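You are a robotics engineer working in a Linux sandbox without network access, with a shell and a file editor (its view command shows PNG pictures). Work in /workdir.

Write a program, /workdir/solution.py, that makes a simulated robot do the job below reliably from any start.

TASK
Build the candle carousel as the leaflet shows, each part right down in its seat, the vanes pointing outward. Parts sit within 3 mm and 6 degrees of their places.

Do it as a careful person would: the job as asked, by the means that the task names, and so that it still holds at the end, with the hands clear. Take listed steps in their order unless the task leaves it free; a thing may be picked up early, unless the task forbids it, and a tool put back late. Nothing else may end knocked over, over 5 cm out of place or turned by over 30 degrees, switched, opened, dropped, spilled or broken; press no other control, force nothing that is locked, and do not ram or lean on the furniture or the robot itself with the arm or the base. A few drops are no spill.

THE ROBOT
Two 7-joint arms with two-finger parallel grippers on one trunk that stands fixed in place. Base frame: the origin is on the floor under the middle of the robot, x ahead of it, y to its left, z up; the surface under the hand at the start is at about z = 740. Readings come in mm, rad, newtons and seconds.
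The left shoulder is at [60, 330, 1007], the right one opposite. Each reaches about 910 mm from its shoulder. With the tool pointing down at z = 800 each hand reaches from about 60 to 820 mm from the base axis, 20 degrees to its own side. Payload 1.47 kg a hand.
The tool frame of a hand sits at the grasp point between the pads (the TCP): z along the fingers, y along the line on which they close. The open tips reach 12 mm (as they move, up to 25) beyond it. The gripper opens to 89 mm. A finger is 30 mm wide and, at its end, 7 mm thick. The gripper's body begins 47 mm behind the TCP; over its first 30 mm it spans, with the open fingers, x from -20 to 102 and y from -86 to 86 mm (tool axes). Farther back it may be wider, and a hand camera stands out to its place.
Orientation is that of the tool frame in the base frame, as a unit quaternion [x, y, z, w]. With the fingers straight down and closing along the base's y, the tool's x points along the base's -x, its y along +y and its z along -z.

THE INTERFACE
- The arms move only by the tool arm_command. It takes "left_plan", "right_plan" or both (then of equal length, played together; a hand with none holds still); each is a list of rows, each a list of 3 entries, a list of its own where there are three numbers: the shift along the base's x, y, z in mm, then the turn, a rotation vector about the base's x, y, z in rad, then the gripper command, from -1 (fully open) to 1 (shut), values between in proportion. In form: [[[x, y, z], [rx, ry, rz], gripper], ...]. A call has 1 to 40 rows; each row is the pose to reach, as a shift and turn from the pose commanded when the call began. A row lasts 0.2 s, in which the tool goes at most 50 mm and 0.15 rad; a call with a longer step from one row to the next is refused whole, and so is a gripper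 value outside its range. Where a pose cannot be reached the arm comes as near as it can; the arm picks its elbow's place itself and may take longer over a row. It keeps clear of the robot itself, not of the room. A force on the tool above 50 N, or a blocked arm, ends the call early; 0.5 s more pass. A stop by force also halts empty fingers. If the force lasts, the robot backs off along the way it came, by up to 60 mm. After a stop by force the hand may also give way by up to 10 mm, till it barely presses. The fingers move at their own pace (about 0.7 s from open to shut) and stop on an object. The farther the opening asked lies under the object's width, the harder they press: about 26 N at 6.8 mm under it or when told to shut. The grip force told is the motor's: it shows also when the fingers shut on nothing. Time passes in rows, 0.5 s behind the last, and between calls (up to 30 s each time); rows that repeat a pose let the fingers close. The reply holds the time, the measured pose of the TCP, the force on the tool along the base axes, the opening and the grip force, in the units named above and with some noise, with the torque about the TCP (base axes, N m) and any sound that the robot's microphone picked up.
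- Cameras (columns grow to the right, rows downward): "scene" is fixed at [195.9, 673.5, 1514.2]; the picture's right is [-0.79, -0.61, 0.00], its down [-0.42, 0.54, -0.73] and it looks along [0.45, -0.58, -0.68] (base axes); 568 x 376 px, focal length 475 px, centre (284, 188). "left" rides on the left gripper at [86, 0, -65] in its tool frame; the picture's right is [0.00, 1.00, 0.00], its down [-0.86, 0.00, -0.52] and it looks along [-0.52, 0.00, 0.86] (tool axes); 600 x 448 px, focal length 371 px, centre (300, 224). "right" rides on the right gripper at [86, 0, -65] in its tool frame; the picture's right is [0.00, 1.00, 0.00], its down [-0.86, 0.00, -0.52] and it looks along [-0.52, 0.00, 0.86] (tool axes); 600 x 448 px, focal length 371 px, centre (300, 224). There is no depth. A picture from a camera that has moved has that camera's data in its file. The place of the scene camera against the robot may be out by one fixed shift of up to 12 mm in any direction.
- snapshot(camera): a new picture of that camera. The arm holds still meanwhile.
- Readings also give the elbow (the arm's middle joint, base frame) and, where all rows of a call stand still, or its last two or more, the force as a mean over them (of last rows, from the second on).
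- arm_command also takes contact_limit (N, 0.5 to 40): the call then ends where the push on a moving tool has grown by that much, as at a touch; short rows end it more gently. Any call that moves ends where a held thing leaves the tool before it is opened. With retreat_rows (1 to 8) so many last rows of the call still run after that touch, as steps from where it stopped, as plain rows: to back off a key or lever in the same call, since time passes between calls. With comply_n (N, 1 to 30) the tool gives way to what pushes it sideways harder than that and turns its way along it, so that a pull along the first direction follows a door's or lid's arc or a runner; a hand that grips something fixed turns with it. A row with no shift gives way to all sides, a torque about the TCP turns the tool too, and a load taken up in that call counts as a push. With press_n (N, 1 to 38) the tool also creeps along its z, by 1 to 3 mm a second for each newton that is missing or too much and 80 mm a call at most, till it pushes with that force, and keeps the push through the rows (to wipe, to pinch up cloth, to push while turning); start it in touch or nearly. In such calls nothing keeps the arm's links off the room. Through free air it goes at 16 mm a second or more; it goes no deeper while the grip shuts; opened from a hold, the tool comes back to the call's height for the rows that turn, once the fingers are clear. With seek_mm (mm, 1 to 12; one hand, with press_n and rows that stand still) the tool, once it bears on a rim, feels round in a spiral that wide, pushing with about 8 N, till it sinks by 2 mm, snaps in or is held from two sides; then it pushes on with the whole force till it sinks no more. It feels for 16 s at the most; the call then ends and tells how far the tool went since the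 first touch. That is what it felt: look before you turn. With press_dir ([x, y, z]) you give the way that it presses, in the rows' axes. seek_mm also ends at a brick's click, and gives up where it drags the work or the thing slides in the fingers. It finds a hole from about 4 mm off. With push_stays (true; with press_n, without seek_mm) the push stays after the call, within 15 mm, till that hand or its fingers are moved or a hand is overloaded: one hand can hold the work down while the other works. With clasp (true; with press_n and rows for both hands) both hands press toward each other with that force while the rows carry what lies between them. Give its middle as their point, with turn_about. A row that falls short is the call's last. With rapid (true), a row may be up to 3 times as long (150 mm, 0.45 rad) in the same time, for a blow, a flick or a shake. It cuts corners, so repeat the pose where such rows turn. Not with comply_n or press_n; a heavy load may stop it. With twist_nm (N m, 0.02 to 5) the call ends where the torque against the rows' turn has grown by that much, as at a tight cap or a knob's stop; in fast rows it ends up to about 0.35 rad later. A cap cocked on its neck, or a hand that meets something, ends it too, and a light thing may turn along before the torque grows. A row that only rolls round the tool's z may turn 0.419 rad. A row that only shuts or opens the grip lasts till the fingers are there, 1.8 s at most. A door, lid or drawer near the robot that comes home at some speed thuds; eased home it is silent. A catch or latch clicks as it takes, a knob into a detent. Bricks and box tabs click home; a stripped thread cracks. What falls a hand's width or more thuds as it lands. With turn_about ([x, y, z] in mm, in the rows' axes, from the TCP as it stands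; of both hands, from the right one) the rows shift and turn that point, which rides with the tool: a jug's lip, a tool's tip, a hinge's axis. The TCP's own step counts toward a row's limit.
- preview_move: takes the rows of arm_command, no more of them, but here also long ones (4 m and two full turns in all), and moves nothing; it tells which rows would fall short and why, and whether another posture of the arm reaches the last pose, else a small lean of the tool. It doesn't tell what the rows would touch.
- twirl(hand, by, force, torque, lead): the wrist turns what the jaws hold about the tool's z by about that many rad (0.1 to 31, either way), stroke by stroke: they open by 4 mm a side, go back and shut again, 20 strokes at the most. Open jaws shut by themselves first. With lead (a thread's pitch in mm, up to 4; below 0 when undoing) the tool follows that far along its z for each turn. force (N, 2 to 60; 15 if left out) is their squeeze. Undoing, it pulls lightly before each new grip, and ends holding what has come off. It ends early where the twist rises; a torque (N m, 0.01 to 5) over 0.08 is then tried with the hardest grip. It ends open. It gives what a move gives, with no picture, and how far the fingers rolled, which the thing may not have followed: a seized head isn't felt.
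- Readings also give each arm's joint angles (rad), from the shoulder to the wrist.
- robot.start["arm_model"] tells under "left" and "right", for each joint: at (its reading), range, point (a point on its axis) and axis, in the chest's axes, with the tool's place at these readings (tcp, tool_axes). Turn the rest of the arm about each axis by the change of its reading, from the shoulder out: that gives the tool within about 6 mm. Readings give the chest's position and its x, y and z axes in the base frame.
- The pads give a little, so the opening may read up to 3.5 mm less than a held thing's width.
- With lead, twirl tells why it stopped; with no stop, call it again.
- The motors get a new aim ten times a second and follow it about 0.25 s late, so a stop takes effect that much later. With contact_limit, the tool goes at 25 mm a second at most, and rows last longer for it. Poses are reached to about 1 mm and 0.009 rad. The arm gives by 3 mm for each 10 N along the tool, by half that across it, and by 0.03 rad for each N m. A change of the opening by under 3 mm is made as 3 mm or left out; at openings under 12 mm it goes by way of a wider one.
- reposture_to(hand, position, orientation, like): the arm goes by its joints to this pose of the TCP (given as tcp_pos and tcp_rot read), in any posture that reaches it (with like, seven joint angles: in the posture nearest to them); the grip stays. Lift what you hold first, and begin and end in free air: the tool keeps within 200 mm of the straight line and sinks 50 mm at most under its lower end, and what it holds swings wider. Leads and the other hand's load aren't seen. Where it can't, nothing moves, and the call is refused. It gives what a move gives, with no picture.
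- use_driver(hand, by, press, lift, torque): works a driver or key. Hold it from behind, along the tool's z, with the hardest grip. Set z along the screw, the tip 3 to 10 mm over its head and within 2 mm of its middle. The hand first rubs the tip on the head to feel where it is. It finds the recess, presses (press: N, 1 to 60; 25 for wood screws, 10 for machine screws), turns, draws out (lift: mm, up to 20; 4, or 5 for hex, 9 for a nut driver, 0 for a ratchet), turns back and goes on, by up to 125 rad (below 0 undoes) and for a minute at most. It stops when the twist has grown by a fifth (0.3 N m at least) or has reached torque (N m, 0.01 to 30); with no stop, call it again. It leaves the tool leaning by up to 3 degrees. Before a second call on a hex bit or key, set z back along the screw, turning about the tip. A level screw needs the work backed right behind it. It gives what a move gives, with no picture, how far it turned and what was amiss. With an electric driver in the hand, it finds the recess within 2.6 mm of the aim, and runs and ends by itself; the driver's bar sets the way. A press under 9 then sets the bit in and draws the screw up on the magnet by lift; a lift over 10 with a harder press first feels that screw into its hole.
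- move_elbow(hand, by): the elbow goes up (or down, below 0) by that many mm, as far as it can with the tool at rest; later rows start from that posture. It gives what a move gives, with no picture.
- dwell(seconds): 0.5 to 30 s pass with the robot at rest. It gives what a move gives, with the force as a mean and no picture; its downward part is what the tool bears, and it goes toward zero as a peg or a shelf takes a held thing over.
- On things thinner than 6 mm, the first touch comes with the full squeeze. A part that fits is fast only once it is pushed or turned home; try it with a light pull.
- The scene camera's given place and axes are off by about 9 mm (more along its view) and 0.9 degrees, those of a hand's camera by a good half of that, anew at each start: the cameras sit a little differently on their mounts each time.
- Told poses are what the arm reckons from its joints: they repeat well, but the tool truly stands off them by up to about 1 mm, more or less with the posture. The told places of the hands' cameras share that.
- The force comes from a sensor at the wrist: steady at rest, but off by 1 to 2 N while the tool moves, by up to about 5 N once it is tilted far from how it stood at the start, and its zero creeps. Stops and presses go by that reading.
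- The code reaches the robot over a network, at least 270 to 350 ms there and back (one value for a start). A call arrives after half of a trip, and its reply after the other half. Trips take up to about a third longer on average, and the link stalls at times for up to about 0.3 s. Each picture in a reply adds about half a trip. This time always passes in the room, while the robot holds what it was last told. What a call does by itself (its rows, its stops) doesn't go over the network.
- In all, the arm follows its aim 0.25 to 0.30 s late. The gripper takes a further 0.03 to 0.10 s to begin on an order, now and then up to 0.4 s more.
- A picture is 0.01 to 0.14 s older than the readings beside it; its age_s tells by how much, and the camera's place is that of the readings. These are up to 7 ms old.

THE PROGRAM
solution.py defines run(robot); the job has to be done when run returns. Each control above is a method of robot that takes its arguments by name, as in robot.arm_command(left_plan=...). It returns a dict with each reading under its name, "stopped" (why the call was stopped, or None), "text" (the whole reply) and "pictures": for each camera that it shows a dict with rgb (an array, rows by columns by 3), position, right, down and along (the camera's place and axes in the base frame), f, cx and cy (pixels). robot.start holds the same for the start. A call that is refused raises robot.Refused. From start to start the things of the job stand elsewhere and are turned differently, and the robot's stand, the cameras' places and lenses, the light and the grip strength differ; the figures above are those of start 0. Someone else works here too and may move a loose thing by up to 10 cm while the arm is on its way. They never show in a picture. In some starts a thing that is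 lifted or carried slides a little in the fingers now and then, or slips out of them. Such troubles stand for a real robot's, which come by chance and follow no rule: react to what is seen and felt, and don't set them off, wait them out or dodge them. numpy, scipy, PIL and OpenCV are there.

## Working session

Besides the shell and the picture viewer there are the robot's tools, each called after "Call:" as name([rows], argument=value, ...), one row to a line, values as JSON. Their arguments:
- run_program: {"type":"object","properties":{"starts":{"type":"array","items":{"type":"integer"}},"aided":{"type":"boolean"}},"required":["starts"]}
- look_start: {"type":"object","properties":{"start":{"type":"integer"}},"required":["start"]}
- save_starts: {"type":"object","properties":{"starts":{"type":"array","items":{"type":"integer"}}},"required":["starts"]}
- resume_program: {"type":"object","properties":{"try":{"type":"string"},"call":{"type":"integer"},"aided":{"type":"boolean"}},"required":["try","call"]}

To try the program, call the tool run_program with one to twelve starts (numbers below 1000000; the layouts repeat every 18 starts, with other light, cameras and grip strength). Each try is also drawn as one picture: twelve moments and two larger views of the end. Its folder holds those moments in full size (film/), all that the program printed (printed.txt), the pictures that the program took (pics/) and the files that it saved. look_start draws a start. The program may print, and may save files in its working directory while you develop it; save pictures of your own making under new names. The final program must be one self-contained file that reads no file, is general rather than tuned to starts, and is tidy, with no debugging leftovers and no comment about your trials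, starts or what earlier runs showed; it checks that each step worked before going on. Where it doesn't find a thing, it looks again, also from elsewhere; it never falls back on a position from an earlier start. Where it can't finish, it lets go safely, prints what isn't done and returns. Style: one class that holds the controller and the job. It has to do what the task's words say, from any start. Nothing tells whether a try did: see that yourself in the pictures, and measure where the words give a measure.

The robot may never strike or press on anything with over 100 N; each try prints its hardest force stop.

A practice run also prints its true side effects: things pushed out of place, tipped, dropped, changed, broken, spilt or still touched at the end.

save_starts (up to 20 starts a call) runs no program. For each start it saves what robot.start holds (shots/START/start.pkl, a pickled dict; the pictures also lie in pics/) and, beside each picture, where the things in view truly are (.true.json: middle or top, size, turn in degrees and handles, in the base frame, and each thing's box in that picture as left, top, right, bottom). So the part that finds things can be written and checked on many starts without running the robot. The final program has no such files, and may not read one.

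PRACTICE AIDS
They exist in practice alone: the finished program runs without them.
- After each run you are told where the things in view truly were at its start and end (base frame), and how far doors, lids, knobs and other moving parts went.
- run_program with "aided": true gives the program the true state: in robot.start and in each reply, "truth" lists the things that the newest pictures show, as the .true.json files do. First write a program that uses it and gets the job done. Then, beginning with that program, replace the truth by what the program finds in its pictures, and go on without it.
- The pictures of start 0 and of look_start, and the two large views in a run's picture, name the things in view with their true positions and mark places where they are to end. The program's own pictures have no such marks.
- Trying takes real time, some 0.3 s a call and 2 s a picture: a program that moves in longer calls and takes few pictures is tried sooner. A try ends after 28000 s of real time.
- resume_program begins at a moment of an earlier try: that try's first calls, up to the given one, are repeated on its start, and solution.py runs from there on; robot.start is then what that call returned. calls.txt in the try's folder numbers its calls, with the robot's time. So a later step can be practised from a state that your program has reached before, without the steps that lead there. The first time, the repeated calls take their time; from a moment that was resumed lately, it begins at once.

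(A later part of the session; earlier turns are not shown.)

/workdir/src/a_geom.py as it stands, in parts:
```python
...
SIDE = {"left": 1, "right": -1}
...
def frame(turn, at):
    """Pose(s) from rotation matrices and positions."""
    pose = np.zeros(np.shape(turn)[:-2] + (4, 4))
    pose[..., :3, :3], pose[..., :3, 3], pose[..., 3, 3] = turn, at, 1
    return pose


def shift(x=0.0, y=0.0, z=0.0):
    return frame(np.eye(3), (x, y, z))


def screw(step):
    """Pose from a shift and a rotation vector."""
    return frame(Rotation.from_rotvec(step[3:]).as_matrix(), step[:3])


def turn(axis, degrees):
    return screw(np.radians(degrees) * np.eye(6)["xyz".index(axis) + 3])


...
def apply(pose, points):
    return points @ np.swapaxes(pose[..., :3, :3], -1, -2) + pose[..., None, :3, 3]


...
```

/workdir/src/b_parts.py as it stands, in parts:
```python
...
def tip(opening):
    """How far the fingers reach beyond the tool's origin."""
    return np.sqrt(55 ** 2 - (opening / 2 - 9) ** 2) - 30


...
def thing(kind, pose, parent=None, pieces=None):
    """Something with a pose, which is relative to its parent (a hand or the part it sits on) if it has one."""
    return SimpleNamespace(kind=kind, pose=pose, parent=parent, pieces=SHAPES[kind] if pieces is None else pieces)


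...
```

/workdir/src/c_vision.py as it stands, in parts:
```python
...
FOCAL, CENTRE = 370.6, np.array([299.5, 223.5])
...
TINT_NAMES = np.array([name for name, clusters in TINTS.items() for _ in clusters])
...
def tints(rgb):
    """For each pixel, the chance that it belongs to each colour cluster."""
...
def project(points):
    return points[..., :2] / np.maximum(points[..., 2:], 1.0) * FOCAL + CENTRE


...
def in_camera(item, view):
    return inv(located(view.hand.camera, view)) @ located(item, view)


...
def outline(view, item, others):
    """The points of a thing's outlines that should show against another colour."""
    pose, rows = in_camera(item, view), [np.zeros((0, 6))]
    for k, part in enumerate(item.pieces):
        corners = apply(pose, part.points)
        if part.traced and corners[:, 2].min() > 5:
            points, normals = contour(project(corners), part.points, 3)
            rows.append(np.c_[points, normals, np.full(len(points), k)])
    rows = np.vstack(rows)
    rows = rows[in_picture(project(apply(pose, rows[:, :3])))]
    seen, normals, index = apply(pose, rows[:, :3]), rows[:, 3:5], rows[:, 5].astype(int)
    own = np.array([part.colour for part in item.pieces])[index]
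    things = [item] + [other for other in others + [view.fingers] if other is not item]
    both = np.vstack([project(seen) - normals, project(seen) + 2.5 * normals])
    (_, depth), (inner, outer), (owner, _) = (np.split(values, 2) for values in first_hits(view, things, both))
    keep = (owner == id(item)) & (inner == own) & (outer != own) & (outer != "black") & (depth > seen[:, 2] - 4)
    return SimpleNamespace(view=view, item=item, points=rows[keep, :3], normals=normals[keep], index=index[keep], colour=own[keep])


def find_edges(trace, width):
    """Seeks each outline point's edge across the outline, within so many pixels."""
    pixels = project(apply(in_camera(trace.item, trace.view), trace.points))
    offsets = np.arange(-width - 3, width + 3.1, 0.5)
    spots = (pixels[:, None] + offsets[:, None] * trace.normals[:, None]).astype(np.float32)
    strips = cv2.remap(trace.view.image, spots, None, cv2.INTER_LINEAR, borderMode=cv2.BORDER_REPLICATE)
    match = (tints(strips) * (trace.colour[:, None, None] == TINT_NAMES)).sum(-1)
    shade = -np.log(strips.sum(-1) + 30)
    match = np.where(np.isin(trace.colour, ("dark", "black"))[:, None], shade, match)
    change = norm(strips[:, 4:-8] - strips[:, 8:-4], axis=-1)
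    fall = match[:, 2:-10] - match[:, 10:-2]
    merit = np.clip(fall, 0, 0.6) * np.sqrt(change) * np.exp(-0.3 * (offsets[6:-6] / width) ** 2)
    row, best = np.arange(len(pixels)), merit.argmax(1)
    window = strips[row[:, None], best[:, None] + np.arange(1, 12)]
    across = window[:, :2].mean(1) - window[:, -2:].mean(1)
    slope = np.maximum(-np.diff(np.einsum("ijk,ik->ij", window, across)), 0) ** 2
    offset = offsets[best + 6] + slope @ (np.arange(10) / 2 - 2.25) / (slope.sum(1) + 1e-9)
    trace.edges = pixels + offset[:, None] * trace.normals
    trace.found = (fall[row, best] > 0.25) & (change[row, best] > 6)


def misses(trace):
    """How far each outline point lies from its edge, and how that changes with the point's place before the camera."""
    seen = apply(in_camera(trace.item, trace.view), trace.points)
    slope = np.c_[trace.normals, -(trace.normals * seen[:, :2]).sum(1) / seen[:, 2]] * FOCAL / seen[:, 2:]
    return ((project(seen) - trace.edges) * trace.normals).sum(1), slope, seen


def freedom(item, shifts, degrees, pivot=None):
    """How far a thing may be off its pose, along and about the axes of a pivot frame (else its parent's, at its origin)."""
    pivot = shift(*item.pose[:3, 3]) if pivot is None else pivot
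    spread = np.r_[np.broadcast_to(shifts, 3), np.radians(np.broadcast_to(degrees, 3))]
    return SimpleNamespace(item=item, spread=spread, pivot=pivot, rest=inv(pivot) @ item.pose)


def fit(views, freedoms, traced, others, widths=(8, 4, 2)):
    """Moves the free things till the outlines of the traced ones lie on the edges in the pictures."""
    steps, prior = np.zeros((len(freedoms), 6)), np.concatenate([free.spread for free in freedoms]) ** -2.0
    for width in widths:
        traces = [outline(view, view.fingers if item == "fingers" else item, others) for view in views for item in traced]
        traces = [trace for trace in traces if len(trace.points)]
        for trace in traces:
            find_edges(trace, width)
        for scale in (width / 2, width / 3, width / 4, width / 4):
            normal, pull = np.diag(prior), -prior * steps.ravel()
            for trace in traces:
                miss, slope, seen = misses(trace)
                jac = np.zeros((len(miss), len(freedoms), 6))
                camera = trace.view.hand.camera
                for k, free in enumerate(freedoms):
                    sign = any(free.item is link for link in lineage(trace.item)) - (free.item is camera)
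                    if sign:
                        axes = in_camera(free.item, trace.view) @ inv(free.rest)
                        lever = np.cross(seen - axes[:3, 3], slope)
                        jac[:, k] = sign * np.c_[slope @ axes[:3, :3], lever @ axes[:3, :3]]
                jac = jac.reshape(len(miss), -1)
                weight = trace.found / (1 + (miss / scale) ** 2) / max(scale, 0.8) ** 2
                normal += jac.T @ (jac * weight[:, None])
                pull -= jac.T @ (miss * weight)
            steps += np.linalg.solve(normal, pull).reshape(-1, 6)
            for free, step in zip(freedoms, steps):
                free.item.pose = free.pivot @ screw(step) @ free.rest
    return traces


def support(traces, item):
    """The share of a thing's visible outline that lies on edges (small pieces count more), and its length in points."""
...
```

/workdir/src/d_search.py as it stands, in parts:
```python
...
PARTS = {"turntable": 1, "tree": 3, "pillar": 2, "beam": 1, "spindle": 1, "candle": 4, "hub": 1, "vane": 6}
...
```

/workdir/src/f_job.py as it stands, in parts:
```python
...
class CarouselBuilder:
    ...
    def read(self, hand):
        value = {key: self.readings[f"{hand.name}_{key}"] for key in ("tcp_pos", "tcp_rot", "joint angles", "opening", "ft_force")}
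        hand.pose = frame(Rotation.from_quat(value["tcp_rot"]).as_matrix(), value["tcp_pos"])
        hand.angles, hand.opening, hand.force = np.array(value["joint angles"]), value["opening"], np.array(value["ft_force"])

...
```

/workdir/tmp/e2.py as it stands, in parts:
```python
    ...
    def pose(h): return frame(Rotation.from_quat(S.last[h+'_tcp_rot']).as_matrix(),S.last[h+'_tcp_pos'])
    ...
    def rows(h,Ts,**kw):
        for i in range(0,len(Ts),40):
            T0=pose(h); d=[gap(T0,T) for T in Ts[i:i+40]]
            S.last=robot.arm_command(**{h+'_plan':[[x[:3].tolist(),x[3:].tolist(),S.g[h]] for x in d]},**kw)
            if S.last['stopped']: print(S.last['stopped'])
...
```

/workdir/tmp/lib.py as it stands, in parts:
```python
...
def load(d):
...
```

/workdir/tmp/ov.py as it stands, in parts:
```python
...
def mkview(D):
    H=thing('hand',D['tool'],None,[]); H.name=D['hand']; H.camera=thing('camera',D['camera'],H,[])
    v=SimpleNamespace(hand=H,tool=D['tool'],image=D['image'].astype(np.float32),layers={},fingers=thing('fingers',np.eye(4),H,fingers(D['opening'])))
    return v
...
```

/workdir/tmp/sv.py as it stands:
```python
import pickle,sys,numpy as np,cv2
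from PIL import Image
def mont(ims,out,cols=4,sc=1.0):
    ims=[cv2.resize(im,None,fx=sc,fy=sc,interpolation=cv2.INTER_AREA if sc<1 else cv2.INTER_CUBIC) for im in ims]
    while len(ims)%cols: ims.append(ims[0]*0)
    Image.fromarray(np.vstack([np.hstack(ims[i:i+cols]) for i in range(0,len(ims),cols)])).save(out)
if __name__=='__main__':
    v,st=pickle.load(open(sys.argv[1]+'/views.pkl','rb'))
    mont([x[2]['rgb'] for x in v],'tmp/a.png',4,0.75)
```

View /workdir/runs/012_start17/film.png

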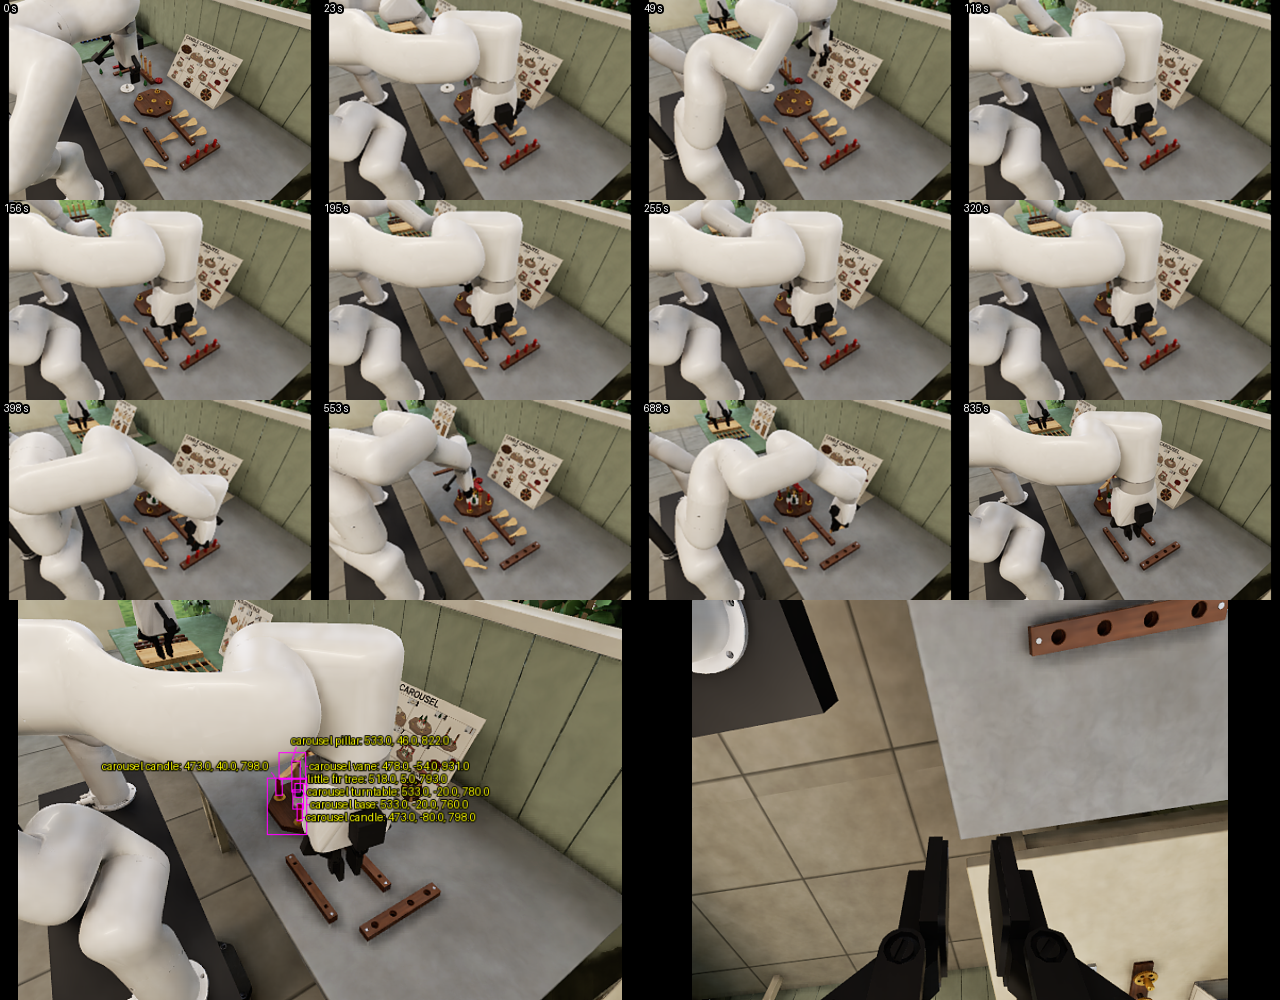

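```bash
cd /workdir; for s in 1 2 4 6 8; do echo == $s; grep -E "TROUBLE|TRUTH" runs/012_start$s/log.txt | cut -c1-120 | awk '!(/TRUTH/ && seen[$5 $6 $7 $8]++)' | head; done; for s in 1 2 4 6 8 5 9 17; do echo == $s; grep -E "(refit|gripped|load|PLAN) spindle|DOWN spindle" runs/012_start$s/log.txt | cut -c1-170 | sed 's/ force.*//' | cut -d' ' -f2,4- | head -8; done
```

```text
== 1
229/330 p35 c100 TROUBLE the tree isn't between the fingers
243/346 p37 c107 TROUBLE the tree isn't between the fingers
392/563 p61 c189    TRUTH spindle (600.00 -73.00 981.00) off [ 0.71 -2.13 -0.45] tilt 2
420/625 p61 c207 TROUBLE the spindle doesn't go into its seat
== 2
352/529 p56 c171    TRUTH spindle (481.00 15.00 998.00) off [ 1.84 -1.82  0.13] tilt 2
356/534 p57 c174    TRUTH spindle (481.00 15.00 982.00) off [ 1.77 -1.51  0.32] tilt 2
393/621 p57 c194 TROUBLE the spindle doesn't go into its seat
== 4
119/186 p20 c47    TRUTH turntable (459.00 357.00 756.00) off [-0.36 62.97  0.1 ] tilt 0
119/186 p20 c47 TROUBLE the turntable isn't between the fingers
126/193 p21 c51 TROUBLE the turntable has been moved
160/229 p27 c69    TRUTH turntable (565.00 64.00 824.00) off [-0.81  0.6  -2.69] tilt 0
397/565 p62 c189    TRUTH spindle (567.00 67.00 997.00) off [0.75 2.26 0.73] tilt 2
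427/631 p63 c210 TROUBLE the spindle doesn't go into its seat
== 6
235/349 p37 c109    TRUTH base (569.00 4.00 760.00) off [-0.88 -1.31  1.54] tilt 0
262/388 p42 c126    TRUTH tree (553.00 28.00 793.00) off [-1.66 -1.53  0.32] tilt 0
312/458 p50 c153    TRUTH beam (779.00 -12.00 747.00) off [ -5.81 -84.49   0.11] tilt 0
312/458 p50 c153 TROUBLE the beam isn't between the fingers
318/465 p51 c157 TROUBLE the beam has been moved
422/643 p63 c214 TROUBLE the spindle doesn't go into its seat
== 8
292/420 p45 c135 TROUBLE the pillar isn't between the fingers
367/524 p57 c178 TROUBLE the spindle's seat can't be reached
== 1
p57 PLAN spindle left 5.10 pitch 16
p58 refit spindle 0.58 50 [-0.42  0.82 -0.    0.    0.56 -0.13]
p59 refit spindle 0.80 171 [-1.34  1.18 -0.01  0.49  0.61 -0.09]
p59 gripped spindle 16.00 [0.2 0.1 0. ] [-0.84 -0.99 -0.47  0.18 -0.51  0.34]
p60 load spindle loose (0.77 90) [-3.07 -0.08 -1.22 -0.01 -1.69 -0.  ] tight (0.77 92) [-1.38 -0.21 -0.04  0.06 -0.68 -0.  ]
p61 load spindle loose (0.74 90) [-1.86  0.24 -1.17 -0.11 -1.08 -0.  ] tight (0.76 90) [-0.98  0.15 -0.02 -0.06 -0.44 -0.  ]
p61 DOWN spindle [ -0.01   0.25 123.75   0.17  -0.24  -0.2 ]
p61 DOWN spindle [ -0.15  -0.21 123.88   0.08   0.39   0.32]
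== 2
p53 PLAN spindle left 3.70 pitch 0
p54 refit spindle 0.74 78 [-1.14  0.35 -0.    0.47  0.46  2.49]
p55 refit spindle 0.63 248 [-2.68  3.88 -0.    1.19  1.22  0.01]
p55 gripped spindle 16.00 [-0.1  0.5  0.4] [-3.84 -0.34 -0.21 -0.25 -1.49  0.32]
p56 load spindle loose (0.60 132) [-3.53 -0.11 -1.59 -0.01 -1.99  0.  ] tight (0.63 134) [-0.68 -0.14 -0.01 -0.01 -0.08  0.  ]
p57 load spindle loose (0.63 130) [-7.28 -0.42 -1.64  0.26 -3.78 -0.  ] tight (0.57 141) [ 0.88 -0.11 -0.    0.05  0.33 -0.  ]
p57 DOWN spindle [ -0.75   0.82 123.38   0.18   0.26  -0.11]
p57 DOWN spindle [  0.29  -0.34 123.48  -0.11  -0.11  -0.11]
== 4
p59 PLAN spindle left 3.60 pitch 0
p60 refit spindle 0.90 81 [ 1.15 -0.68  0.   -0.18 -0.38 -0.55]
p61 refit spindle 0.90 261 [ 1.98 -1.54  0.   -0.95 -0.93  1.47]
p61 gripped spindle 16.00 [-0.1  0.1  0. ] [-2.71  0.84 -0.18 -0.08 -1.5  -1.41]
p62 load spindle loose (0.83 167) [ 1.38  0.26 -0.06 -0.14  0.56 -0.01] tight (0.82 167) [ 0.78  0.27 -0.01 -0.15  0.33 -0.01]
p63 load spindle loose (0.76 168) [-0.61  0.04 -0.03 -0.02 -0.29 -0.01] tight (0.76 167) [ 0.08  0.01 -0.   -0.01  0.03 -0.01]
p63 DOWN spindle [ -0.     0.47 123.82   0.21   0.13   0.15]
p63 DOWN spindle [  0.78  -0.92 123.73  -0.25  -0.21   0.21]
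== 6
p59 PLAN spindle left 4.40 pitch 8
p60 refit spindle 0.59 61 [-1.92 -0.29 -0.   -0.02  0.78  2.32]
p61 refit spindle 0.67 207 [-2.82  1.36 -0.02  0.42  1.41  0.34]
p61 gripped spindle 15.90 [-0.1  0.2  0.8] [-2.67  0.47  0.16  0.03 -1.47 -0.55]
p62 load spindle loose (0.87 127) [-3.17  0.36  0.3  -0.18 -1.28  0.  ] tight (0.86 127) [-2.29  0.29 -0.03 -0.16 -1.01  0.  ]
p63 load spindle loose (0.86 127) [-1.06  0.13  0.35 -0.05 -0.35  0.  ] tight (0.86 127) [-0.99  0.1  -0.   -0.04 -0.42 -0.  ]
p63 DOWN spindle [ -0.2   -0.51 124.79  -0.19   0.15   0.21]
p63 DOWN spindle [ -0.41   1.16 124.91   0.49   0.08   0.15]
== 8
p55 PLAN spindle left 3.80 pitch 0
p56 refit spindle 0.83 79 [-0.23  0.53  0.    0.13  0.05 -0.39]
p57 refit spindle 0.89 255 [-0.63  1.75  0.02  0.58  0.25 -0.74]
p57 gripped spindle 15.50 [-0.4 -0.9  0.2] [-2.25 -0.21 -0.53 -0.08 -0.8   1.08]
== 5
p53 PLAN spindle left 4.20 pitch 8
p54 refit spindle 0.66 60 [-1.82  0.4  -0.    0.23  0.68 -0.06]
p55 refit spindle 0.81 200 [-0.89  0.96  0.01  0.24  0.29  0.8 ]
p55 gripped spindle 16.00 [-0.1  0.4 -0.1] [-0.69 -1.08 -0.45  0.41 -0.27 -1.05]
p56 load spindle loose (0.87 103) [-1.72 -0.98 -1.2   0.45 -1.14 -0.01] tight (0.88 109) [-0.37 -0.98 -0.01  0.43 -0.21 -0.01]
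p57 load spindle loose (0.81 103) [-2.28 -0.03 -1.53  0.03 -1.42 -0.01] tight (0.81 110) [-0.46 -0.11 -0.01  0.04 -0.19 -0.01]
p57 DOWN spindle [-0.36  0.06  0.46 -0.02  0.09 -0.14]
== 9
p53 PLAN spindle left 3.70 pitch 0
p54 refit spindle 0.60 79 [-0.32  1.44 -0.    0.52  0.2   0.55]
p55 refit spindle 0.71 264 [-0.64  0.79  0.    0.38  0.14  2.07]
p55 gripped spindle 15.50 [-0.2 -0.5 -0.5] [-0.76 -0.1   0.    0.25 -0.5  -1.9 ]
p56 load spindle loose (0.72 169) [-0.33 -0.    0.05  0.05 -0.12 -0.02] tight (0.70 169) [ 0.36 -0.09 -0.    0.07  0.14 -0.01]
p57 load spindle loose (0.60 173) [ 2.82 -0.29  1.12  0.21  1.65  0.  ] tight (0.70 169) [-0.6   0.16  0.   -0.05 -0.24 -0.01]
p57 DOWN spindle [-0.04  0.14  0.77  0.06 -0.04 -0.12]
== 17
p53 PLAN spindle left 3.70 pitch 0
p54 refit spindle 0.68 83 [-0.72  0.19 -0.    0.34  0.24  0.48]
p55 refit spindle 0.73 263 [-0.83  1.58  0.01  0.14  0.22 -0.81]
p55 gripped spindle 16.00 [0.5 0.2 0.1] [-1.65  0.63  0.21 -0.39 -0.28  0.93]
p56 load spindle loose (0.85 161) [-0.81  0.6  -0.76 -0.25 -0.6   0.01] tight (0.83 165) [-0.16  0.62 -0.01 -0.27  0.01  0.02]
p57 load spindle loose (0.83 161) [-1.81 -0.03 -0.88  0.03 -1.15  0.01] tight (0.82 163) [-0.5   0.03 -0.01 -0.01 -0.21  0.02]
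p57 DOWN spindle [ 0.11 -0.13  0.18 -0.18  0.14  0.04]
```

```bash
cd /workdir/tmp; python ov.py 012_start2 54 55 56 57 240,30,360,400 x3
```

```text
(no output)
```

View /workdir/tmp/a.png

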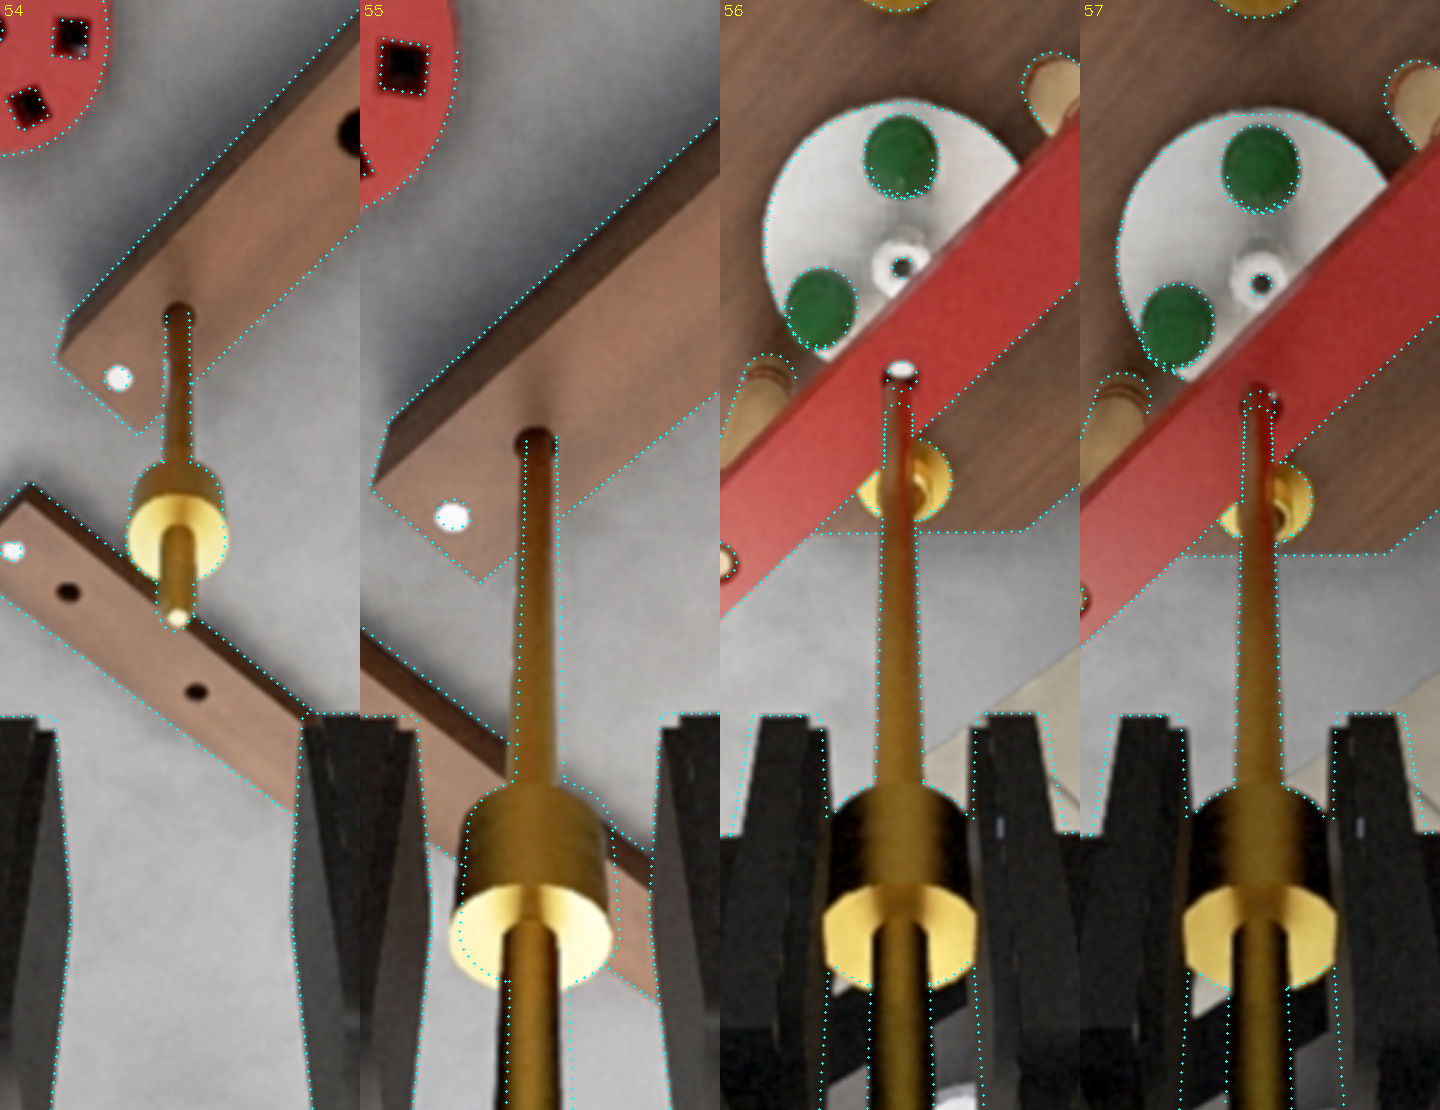

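```bash
cd /workdir/tmp; grep -E "refit (tree|pillar|candle)|load (tree|pillar|candle)" ../runs/012_start9/log.txt | cut -d' ' -f2,4-7 | tr '\n' ';'; python ov.py 012_start9 25 27 40 42 62 245,100,355,410 x3 && cp a.png b.png
```

```text
p24 refit tree 0.87 71;p25 refit tree 0.76 219;p26 load tree loose (0.55;p27 load tree loose (0.55;p29 refit tree 0.84 70;p30 refit tree 0.78 214;p31 load tree loose (0.55;p32 load tree loose (0.51;p34 refit tree 0.89 71;p35 refit tree 0.54 215;p36 load tree loose (0.36;p37 load tree loose (0.32;p39 refit pillar 0.80 82;p40 refit pillar 0.71 258;p41 load pillar loose (0.66;p42 load pillar loose (0.63;p44 refit pillar 0.85 93;p45 refit pillar 0.72 300;p46 load pillar loose (0.52;p47 load pillar loose (0.49;p59 refit candle 0.95 44;p60 refit candle 0.58 135;p61 load candle loose (0.76;p62 load candle loose (0.74;p64 refit candle 0.84 45;p65 refit candle 0.61 135;p66 load candle loose (0.66;p67 load candle loose (0.70;p69 refit candle 0.96 45;p70 refit candle 0.59 136;p71 load candle loose (0.83;p72 load candle loose (0.74;p74 refit candle 0.91 45;p75 refit candle 0.80 136;p76 load candle loose (0.67;p77 load candle loose (0.69;
```

View /workdir/tmp/b.png

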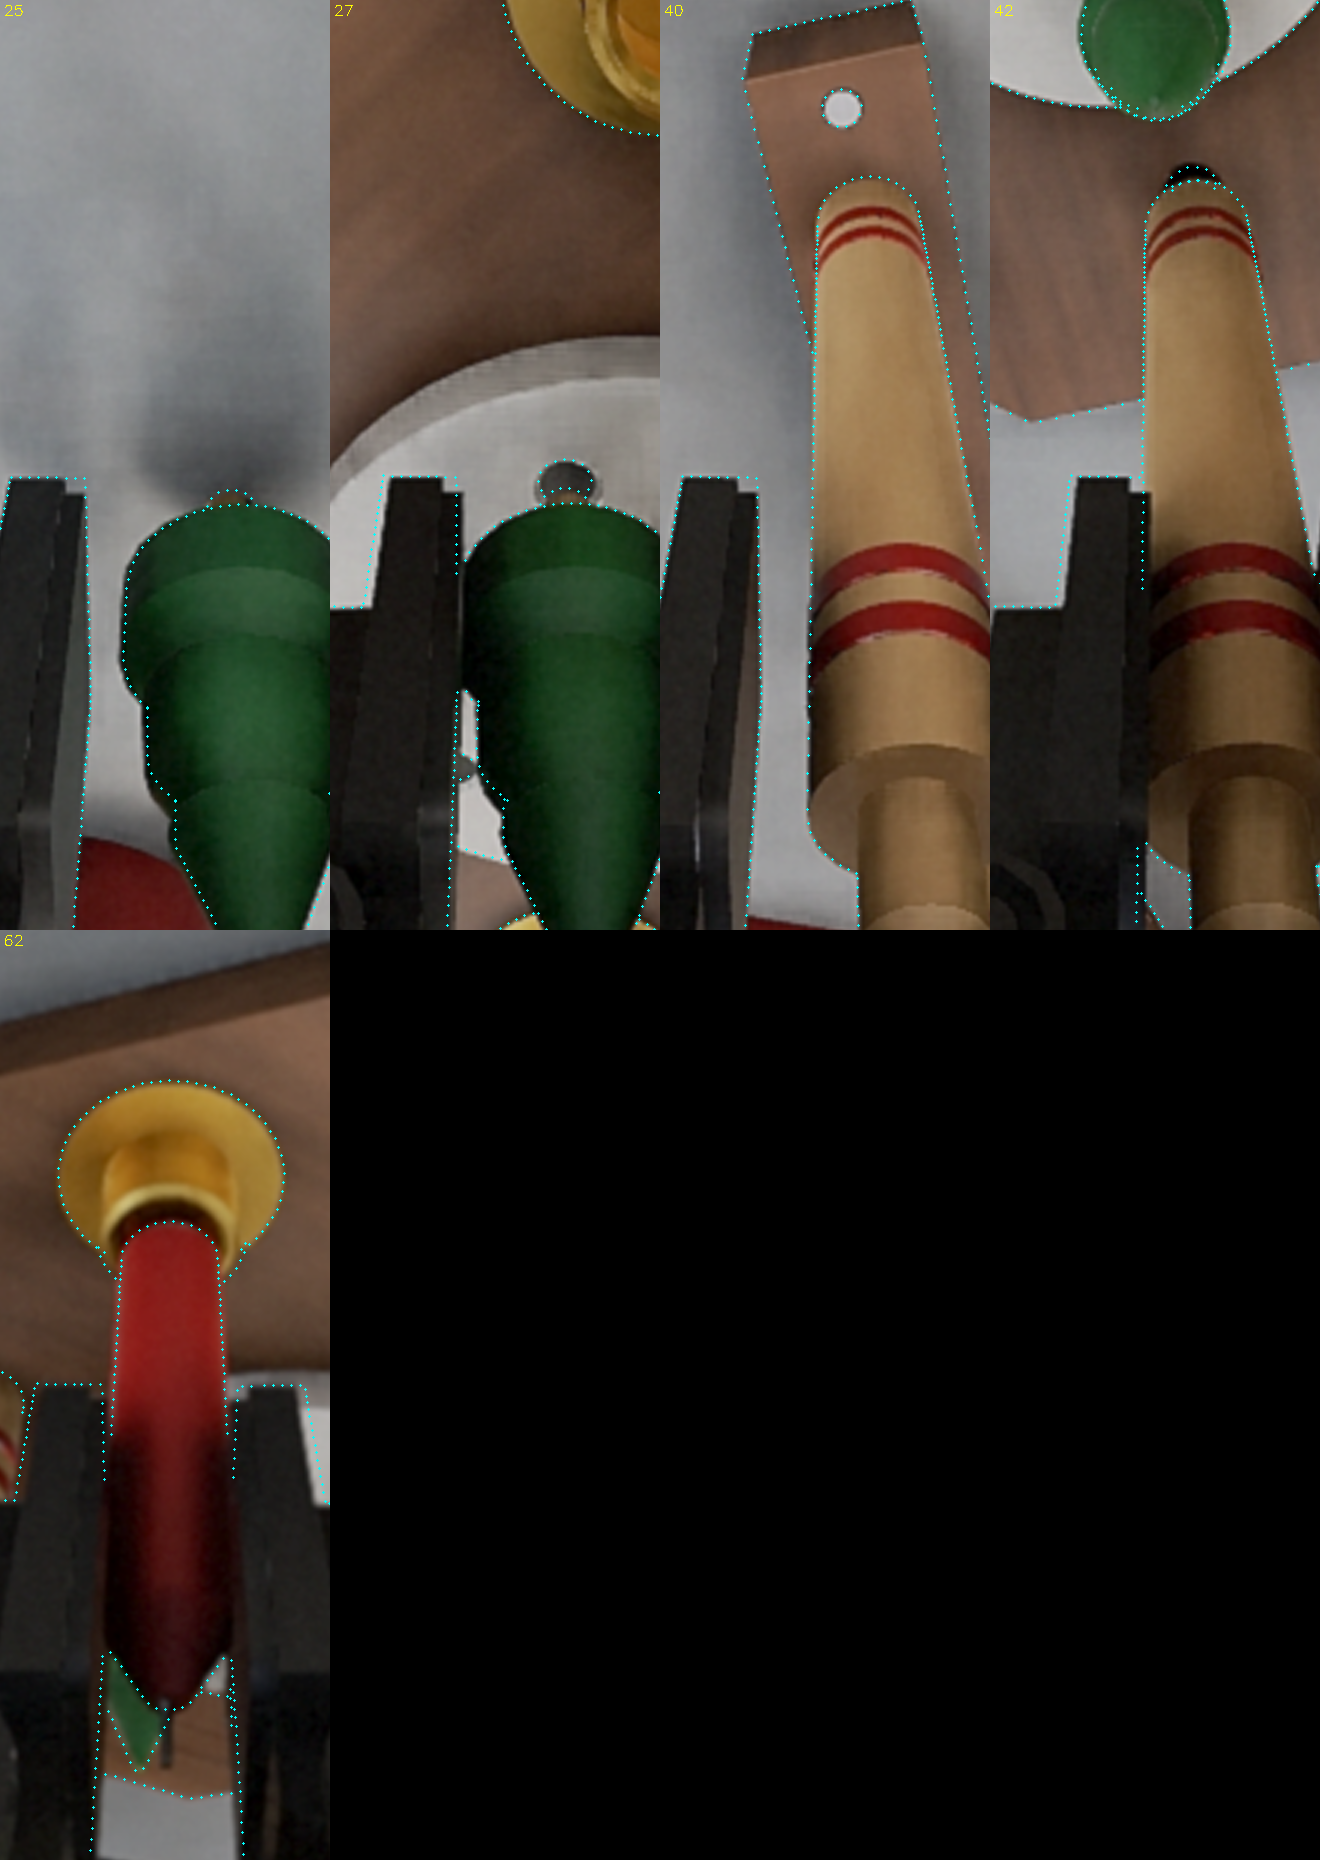

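```bash
cd /workdir/tmp; cat > slides.py <<'EOF'
from lib import *
def calls(d):
    f=open(d+'/calls.pkl','rb'); out=[]
    while True:
        try: out.append(pickle.load(f))
        except EOFError: return out
if __name__=='__main__':
  for d in sorted(sum((glob.glob('/workdir/runs/'+a+'*') for a in sys.argv[1:]),[])):
    C=calls(d); prev={}
    for n,name,r in C:
        if name!='arm_command' or not r.get('truth'): continue
        for h in SIDE:
            T=frame(Rotation.from_quat(r[h+'_tcp_rot']).as_matrix(),r[h+'_tcp_pos'])
            if r[h+'_grip_force']<10: 
                if h in prev and r[h+'_opening']<5: print(d[-12:],n,'EMPTY',prev[h][0])
                prev.pop(h,None); continue
            t=min(r['truth'],key=lambda t:norm(np.array(t['centre'])-T[:3,3]))
            p=apply(inv(T),np.array([t['centre']]))[0]
            if h in prev and prev[h][0]==t['name']:
                if norm(p-prev[h][1])>1.9: print(d[-12:],'c%d'%n,'t%.0f'%r['time'],t['name'],'moved',p-prev[h][1],'tilt',prev[h][2],t['tilt'],'open',r[h+'_opening'],'stop' if r['stopped'] else ''); prev[h]=(t['name'],p,t['tilt'])
            elif h not in prev: prev[h]=(t['name'],p,t['tilt'])
EOF
python slides.py 012 | head -50
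```

```text
/012_start17 c289 t615 carousel vane moved [10.28 -0.39 49.13] tilt 31 31 open 10.0 
/012_start17 c308 t652 carousel pillar moved [-10.14  -0.39  48.45] tilt 0 0 open 10.0 
/012_start17 c326 t688 carousel vane moved [10.01  1.07 48.78] tilt 31 31 open 10.0 
/012_start17 c345 t725 carousel vane moved [ 4.28 22.98 43.41] tilt 31 31 open 10.0 
s/012_start4 c67 t157 carousel turntable moved [-0.32  0.04  2.49] tilt 0 0 open 16.8 
s/012_start4 c121 t273 little fir tree moved [1.26 0.12 1.7 ] tilt 1 1 open 22.2 
s/012_start5 c348 t748 carousel candle moved [-4.19 -0.   49.73] tilt 0 0 open 10.1 
s/012_start5 c365 t784 carousel candle moved [-10.07   0.09  49.59] tilt 0 0 open 10.1 
s/012_start5 c382 t821 carousel candle moved [-9.27  0.18 49.14] tilt 0 0 open 10.1 
s/012_start6 c178 t364 cross beam moved [-1.95  0.54 -0.46] tilt 0 2 open 24.1 
s/012_start9 c277 t571 carousel vane moved [ 8.65  1.53 49.17] tilt 4 4 open 10.0 
s/012_start9 c335 t689 carousel candle moved [-10.56  -0.09  49.49] tilt 0 0 open 10.0 
s/012_start9 c353 t726 carousel candle moved [11.23 -0.43 49.38] tilt 0 0 open 10.0 
s/012_start9 c371 t763 carousel candle moved [ 3.79 29.84 38.81] tilt 0 0 open 10.0 
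```

```bash
cd /workdir/tmp; grep -E "p8[0-3] " ../runs/012_start5/log.txt | grep -E "load|seen|gripped" | cut -c1-200; python ov.py 012_start5 81 82 83 190,60,410,400 x2; grep -E "load beam|seen|DOWN beam" ../runs/012_start6/log.txt | grep -E " p5[5-8] " | cut -c1-190
```

```text
601/904 p80 c276 gripped hub 54.00 [ 0.2  0.4 -0.9] [ 0.09  0.29  0.24 -0.07  0.05 -0.05]
606/914 p81 c279 load hub loose (0.85 270) [ 0.01 -0.01  0.28 -0.12 -0.52  0.29] tight (0.85 270) [ 0.25 -0.03 -0.01 -0.08 -0.27  0.31]
606/914 p81 c279 seen 0.85 0.85
611/921 p82 c282 load hub loose (0.87 275) [ 0.05  0.01 -0.05 -0.24  0.17  0.08] tight (0.87 275) [ 0.01  0.    0.   -0.17  0.12  0.1 ]
611/922 p82 c282 seen 0.87 0.85
360/514 p57 c176 load beam loose (0.62 255) [-0.08 -0.23  1.95  0.11  0.12 -0.28] tight (0.65 252) [ 0.89 -0.31  0.91  0.04 -1.51 -0.19]
360/515 p57 c176 seen 0.65 0.87
364/521 p58 c179 load beam loose (0.66 258) [-1.46  0.08  1.48  0.05  2.29 -0.15] tight (0.64 252) [-0.09 -0.11  0.01  0.02 -0.02  0.11]
364/522 p58 c179 seen 0.66 0.89
370/533 p58 c181 DOWN beam [ 0.19  0.47  2.49 -0.32  0.15  0.25] force [0.2 0.3 0.3] [526.4  18.1 914.3]
```

View /workdir/tmp/a.png

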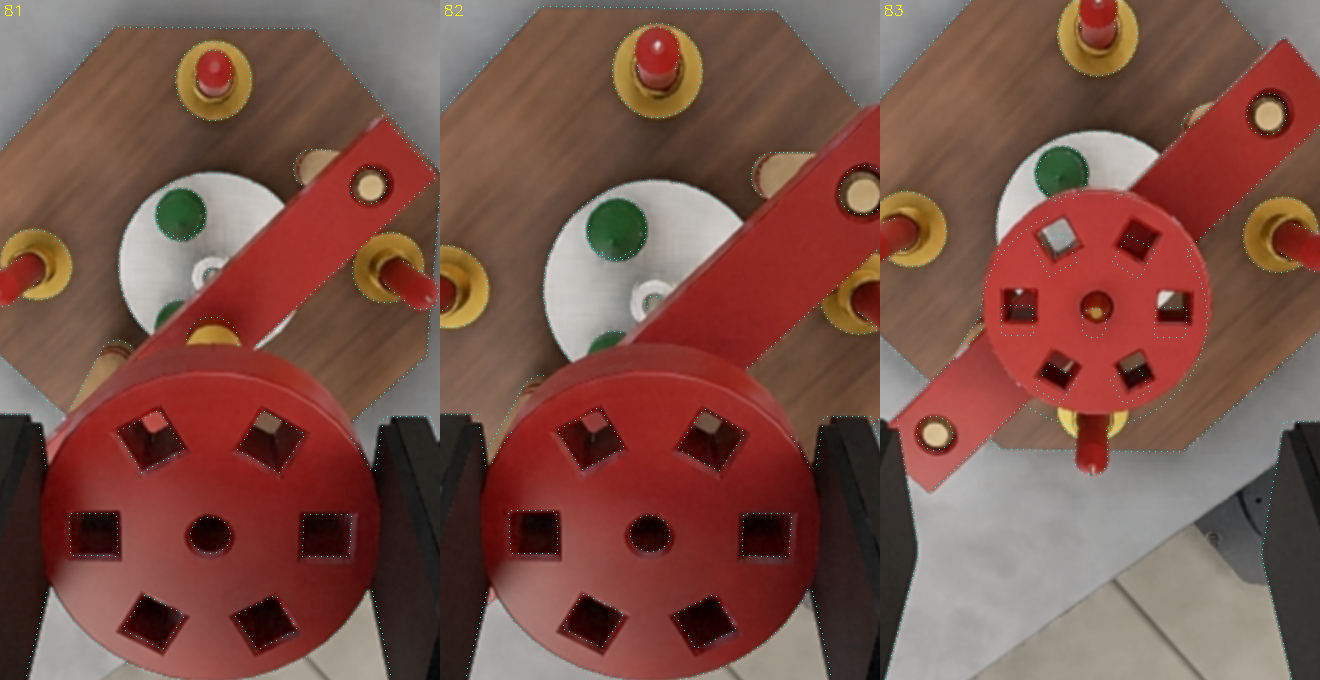

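```bash
cd /workdir
python - <<'EOF'
p='src/c_vision.py'; s=open(p).read()
s=s.replace('''    return SimpleNamespace(view=view, item=item, points=rows[keep, :3], normals=normals[keep], index=index[keep], colour=own[keep])
''','''    return SimpleNamespace(view=view, item=item, points=rows[keep, :3], normals=normals[keep], index=index[keep],
                           colour=own[keep], beyond=outer[keep])
''')
s=s.replace('''    match = (tints(strips) * (trace.colour[:, None, None] == TINT_NAMES)).sum(-1)
''','''    own = (trace.colour[:, None] == TINT_NAMES) | (trace.beyond[:, None] != "dark") & (TINT_NAMES == "dark")
    match = (tints(strips) * own[:, None]).sum(-1)
''')
s=s.replace('''                weight = trace.found / (1 + (miss / scale) ** 2) / max(scale, 0.8) ** 2
                normal += jac.T @ (jac * weight[:, None])
                pull -= jac.T @ (miss * weight)
''','''                weight = trace.found / (1 + (miss / scale) ** 2) / max(scale, 1.5) ** 2
                # Blur and glare may swell or shrink a whole outline a little, which tells nothing about the pose.
                swell = weight / np.sqrt(weight.sum() + 0.5 ** -2)
                normal += jac.T @ (jac * weight[:, None]) - np.outer(swell @ jac, swell @ jac)
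                pull -= jac.T @ (miss * weight) - (swell @ jac) * (swell @ miss)
''')
open(p,'w').write(s)
EOF
cat > tmp/h1.py <<'EOF'
from ov import *
rng=np.random.default_rng(0)
TIP={'vane':(0,0,-11.7)}
def scene(D):
    v=mkview(D); T=[]; load=None
    for k,p,h in D['things']:
        t=thing(k,p)
        if h: t.pose=inv(D['tool'])@p; t.parent=v.hand; load=t
        T.append(t)
    return v,T,load
def two(v,T,item,opening):
    start,axis=item.pose,item.pose[:3,2]
    pivot=shift(z=tip(opening)-8)@turn('y',np.degrees(np.arctan2(-axis[0],-axis[2])))
    az=3 if item.kind in('turntable','hub') else 0.3
    res=[]
    for sp,w in (((0.5,0.3,0.1),(0.3,0.7,az)),(6,3,2)),(((2,0.3,2),(0.3,2,az)),(14,7,3,2)):
        item.pose=start
        tr=fit([v],[freedom(item,*sp,pivot)],[item],T,w); res.append((support(tr,item)[0],item.pose))
    return pivot,res
if __name__=='__main__':
  out={}
  for d in sorted(sum((glob.glob('/workdir/runs/'+a+'*') for a in sys.argv[1:]),[])):
    was=False
    for f in sorted(glob.glob(d+'/v*.pkl')):
        D=pickle.load(open(f,'rb')); held=any(h for k,p,h in D['things'])
        if held and not was:
            v,T,item=scene(D); P=item.pose; tp=np.array([TIP.get(item.kind,(0,0,0))],float)
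            def err(Q): return apply(inv(P)@Q,tp)[0]-tp[0]
            pivot,res=two(v,T,item,D['opening'])
            ax=inv(P)[:3,:3]@pivot[:3,:3]
            row=[res[0][0],res[1][0],*(err(res[0][1])@ax)[[0,1]],*(err(res[1][1])@ax)[[0,2]]]
            a=rng.uniform(0,6.28); item.pose=pivot@screw(np.r_[2.5*np.cos(a),0,2.5*np.sin(a),0,rng.uniform(-.04,.04),0])@inv(pivot)@P
            e0=err(item.pose)@ax
            _,res=two(v,T,item,D['opening'])
            row+=[e0[0],res[0][0],res[1][0],(err(res[0][1])@ax)[0],*(err(res[1][1])@ax)[[0,2]]]
            out.setdefault(item.kind,[]).append(row)
        was=held
  print('kind n | sup tight loose | tight x y | loose x z || start x, sup tight loose | tight x | loose x z')
  for k,r in out.items():
      r=np.array(r); print('%-9s'%k,len(r),'mean',r.mean(0)); print('%-9s'%'',len(r),'std ',r.std(0),'gain calm',np.sort(r[:,1]-r[:,0])[-3:],'slid',np.sort(r[:,8]-r[:,7])[[0,len(r)//4,len(r)//2]])
EOF
cd tmp; time python h1.py 012_start{1,2,5,8,9}
```

```text
kind n | sup tight loose | tight x y | loose x z || start x, sup tight loose | tight x | loose x z
turntable 6 mean [ 0.78  0.86  0.02 -0.03 -0.05  0.08 -1.06  0.44  0.87 -0.21 -0.09  0.11]
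          6 std  [0.15 0.08 0.52 0.04 0.26 0.47 1.27 0.19 0.08 1.34 0.23 0.47] gain calm [0.05 0.23 0.26] slid [0.2  0.28 0.49]
tree      18 mean [ 0.78  0.8  -0.    0.    0.21 -0.35 -0.32  0.58  0.81 -0.28  0.21 -0.46]
          18 std  [0.05 0.05 0.22 0.09 0.32 0.3  1.78 0.18 0.04 1.35 0.64 0.56] gain calm [0.07 0.09 0.1 ] slid [-0.03  0.12  0.21]
pillar    12 mean [ 0.71  0.69  0.16  0.02 -4.09  0.03  0.38  0.63  0.65 -0.11 -4.52  0.45]
          12 std  [0.06 0.07 0.39 0.39 4.18 0.37 2.7  0.08 0.09 2.87 4.01 1.49] gain calm [0.03 0.03 0.07] slid [-0.15 -0.06  0.03]
beam      6 mean [ 0.7   0.76  0.16 -0.07 -0.41  0.65  0.2   0.39  0.74  0.44 -0.15  0.5 ]
          6 std  [0.1  0.05 0.38 0.09 0.52 0.7  1.29 0.18 0.07 1.26 0.72 0.68] gain calm [0.03 0.08 0.24] slid [0.18 0.23 0.35]
spindle   5 mean [ 0.9   0.9  -1.01 -0.21 -3.58  0.16 -2.59  0.79  0.88 -2.91 -3.73  0.53]
          5 std  [0.05 0.04 0.43 0.42 1.3  0.32 2.1  0.09 0.06 1.99 1.75 1.06] gain calm [0.   0.02 0.02] slid [-0.04  0.04  0.09]
candle    12 mean [ 0.82  0.84 -0.57 -0.08 -1.08  0.16  1.1   0.63  0.86  1.14 -0.87 -0.08]
          12 std  [0.05 0.04 0.42 0.2  0.63 0.26 2.16 0.11 0.04 1.86 0.78 0.94] gain calm [0.05 0.08 0.11] slid [0.01 0.16 0.25]
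hub       3 mean [ 0.85  0.86  0.28 -0.02 -0.57  0.73 -0.38  0.72  0.86 -0.02 -0.59  0.72]
          3 std  [0.04 0.04 0.05 0.02 0.42 0.27 2.41 0.22 0.04 0.87 0.57 0.41] gain calm [-0.01  0.01  0.03] slid [-0.01 -0.01  0.01]
vane      17 mean [ 0.86  0.93  0.1  -0.    0.26  0.1   0.71  0.57  0.92  0.72  0.49 -0.11]
          17 std  [0.18 0.06 0.19 0.11 0.52 0.54 1.82 0.2  0.08 1.07 0.87 1.09] gain calm [0.23 0.34 0.66] slid [0.04 0.18 0.38]
real	0m11.460s
user	0m11.076s
sys	0m0.149s
```

```bash
cd /workdir; python - <<'EOF'
p='src/c_vision.py'; s=open(p).read()
s=s.replace('''    own = (trace.colour[:, None] == TINT_NAMES) | (trace.beyond[:, None] != "dark") & (TINT_NAMES == "dark")
''','''    own = np.isin(TINT_NAMES, ["dark"] + [part.colour for part in trace.item.pieces]) & (trace.beyond[:, None] != TINT_NAMES)
''')
open(p,'w').write(s)
EOF
cd tmp; cat > h2.py <<'EOF'
from h1 import *
# pillar rings: redness along the generator that faces the camera
prof=[]
for d in sorted(glob.glob('/workdir/runs/012*')):
    for f in sorted(glob.glob(d+'/v*.pkl')):
        D=pickle.load(open(f,'rb'))
        if any(h and k=='pillar' for k,p,h in D['things']):
            v,T,item=scene(D); M=in_camera(item,v); eye=inv(M)[:3,3]; u=eye[:2]/norm(eye[:2])
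            z=np.arange(5,140,0.25); P=project(apply(M,np.c_[np.tile(9*u,(len(z),1)),z])).astype(np.float32)
            c=cv2.remap(v.image,P[None],None,cv2.INTER_LINEAR)[0]; r=np.log((c[:,0]+5)/(c[:,1]+5))
            e=np.flatnonzero(np.diff(r>0.75))
            if len(e)==8: prof.append(z[e])
prof=np.array(prof); print(len(prof),prof.mean(0),prof.std(0))
G={}
for d in sorted(glob.glob('/workdir/runs/012*')):
    if d[-1] in '46': continue
    was=False
    for f in sorted(glob.glob(d+'/v*.pkl')):
        D=pickle.load(open(f,'rb')); held=any(h for k,p,h in D['things'])
        if held and not was:
            v,T,item=scene(D); tr=outline(v,item,T); find_edges(tr,4); m,sl,seen=misses(tr)
            for k,p,n,mm,ok,s in zip(tr.index,tr.points,tr.normals,m,tr.found,seen):
                if ok: G.setdefault((item.kind,k,'up' if n[1]<-0.75 else 'down' if n[1]>0.75 else 'side'),[]).append(-mm*s[2]/FOCAL)
        was=held
for kind in PARTS: print(kind,*['%d%s:%.2f(%d)'%(k[1],k[2],np.median(x),len(x)) for k,x in sorted(G.items()) if k[0]==kind and len(x)>15])
EOF
python h2.py
```

```text
30 [ 25.06  28.5   33.02  36.48 108.75 112.45 116.75 120.42] [0.52 0.77 0.44 0.66 0.41 0.48 0.41 0.44]
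turntable 1down:-0.15(107) 1side:0.07(406) 3down:0.22(26) 3side:0.28(41) 3up:0.11(22) 6down:0.03(28) 6side:0.12(34) 6up:0.21(35)
tree 0down:0.65(24) 0side:0.10(194) 0up:0.13(330) 1down:1.14(49) 1side:0.27(232) 2down:0.40(45) 2side:0.11(700) 3side:-0.14(23) 3up:-0.46(33)
pillar 0down:-0.06(29) 0side:-0.03(1073) 0up:0.10(99) 1down:-0.61(20) 1side:-0.03(174) 2side:0.78(24) 2up:0.27(49)
beam 1side:-0.16(894) 1up:-0.02(46) 2down:-0.09(38) 2side:0.37(46) 2up:0.46(37) 3down:0.21(16) 3side:0.16(18) 3up:-0.27(35) 4down:0.05(52) 4side:0.98(70) 4up:1.03(50)
spindle 0side:0.05(351) 1down:0.17(40) 1side:-0.04(38) 1up:-0.00(36) 2down:-0.15(16) 2side:0.09(170)
candle 0down:0.10(55) 0side:0.08(769) 0up:-0.61(102)
hub 1down:-0.21(155) 1side:-0.13(48) 2down:-0.15(17) 2side:0.43(25) 2up:0.21(18) 3down:-0.34(25) 3side:0.54(42) 3up:0.19(24) 4down:0.83(30) 4side:0.43(26) 4up:0.13(30) 5down:0.67(23) 5side:0.62(36) 5up:0.04(23) 6down:0.04(24) 6side:0.21(38) 6up:0.11(24) 7down:0.17(33) 7side:-0.05(31) 7up:0.18(34) 8down:-0.24(25) 8side:0.58(45) 8up:0.39(27)
vane 0down:0.11(62) 0side:-0.07(194) 0up:0.08(29) 1down:0.11(71) 1side:0.22(1018) 1up:0.07(201) 2side:0.11(102) 2up:0.04(58)
```

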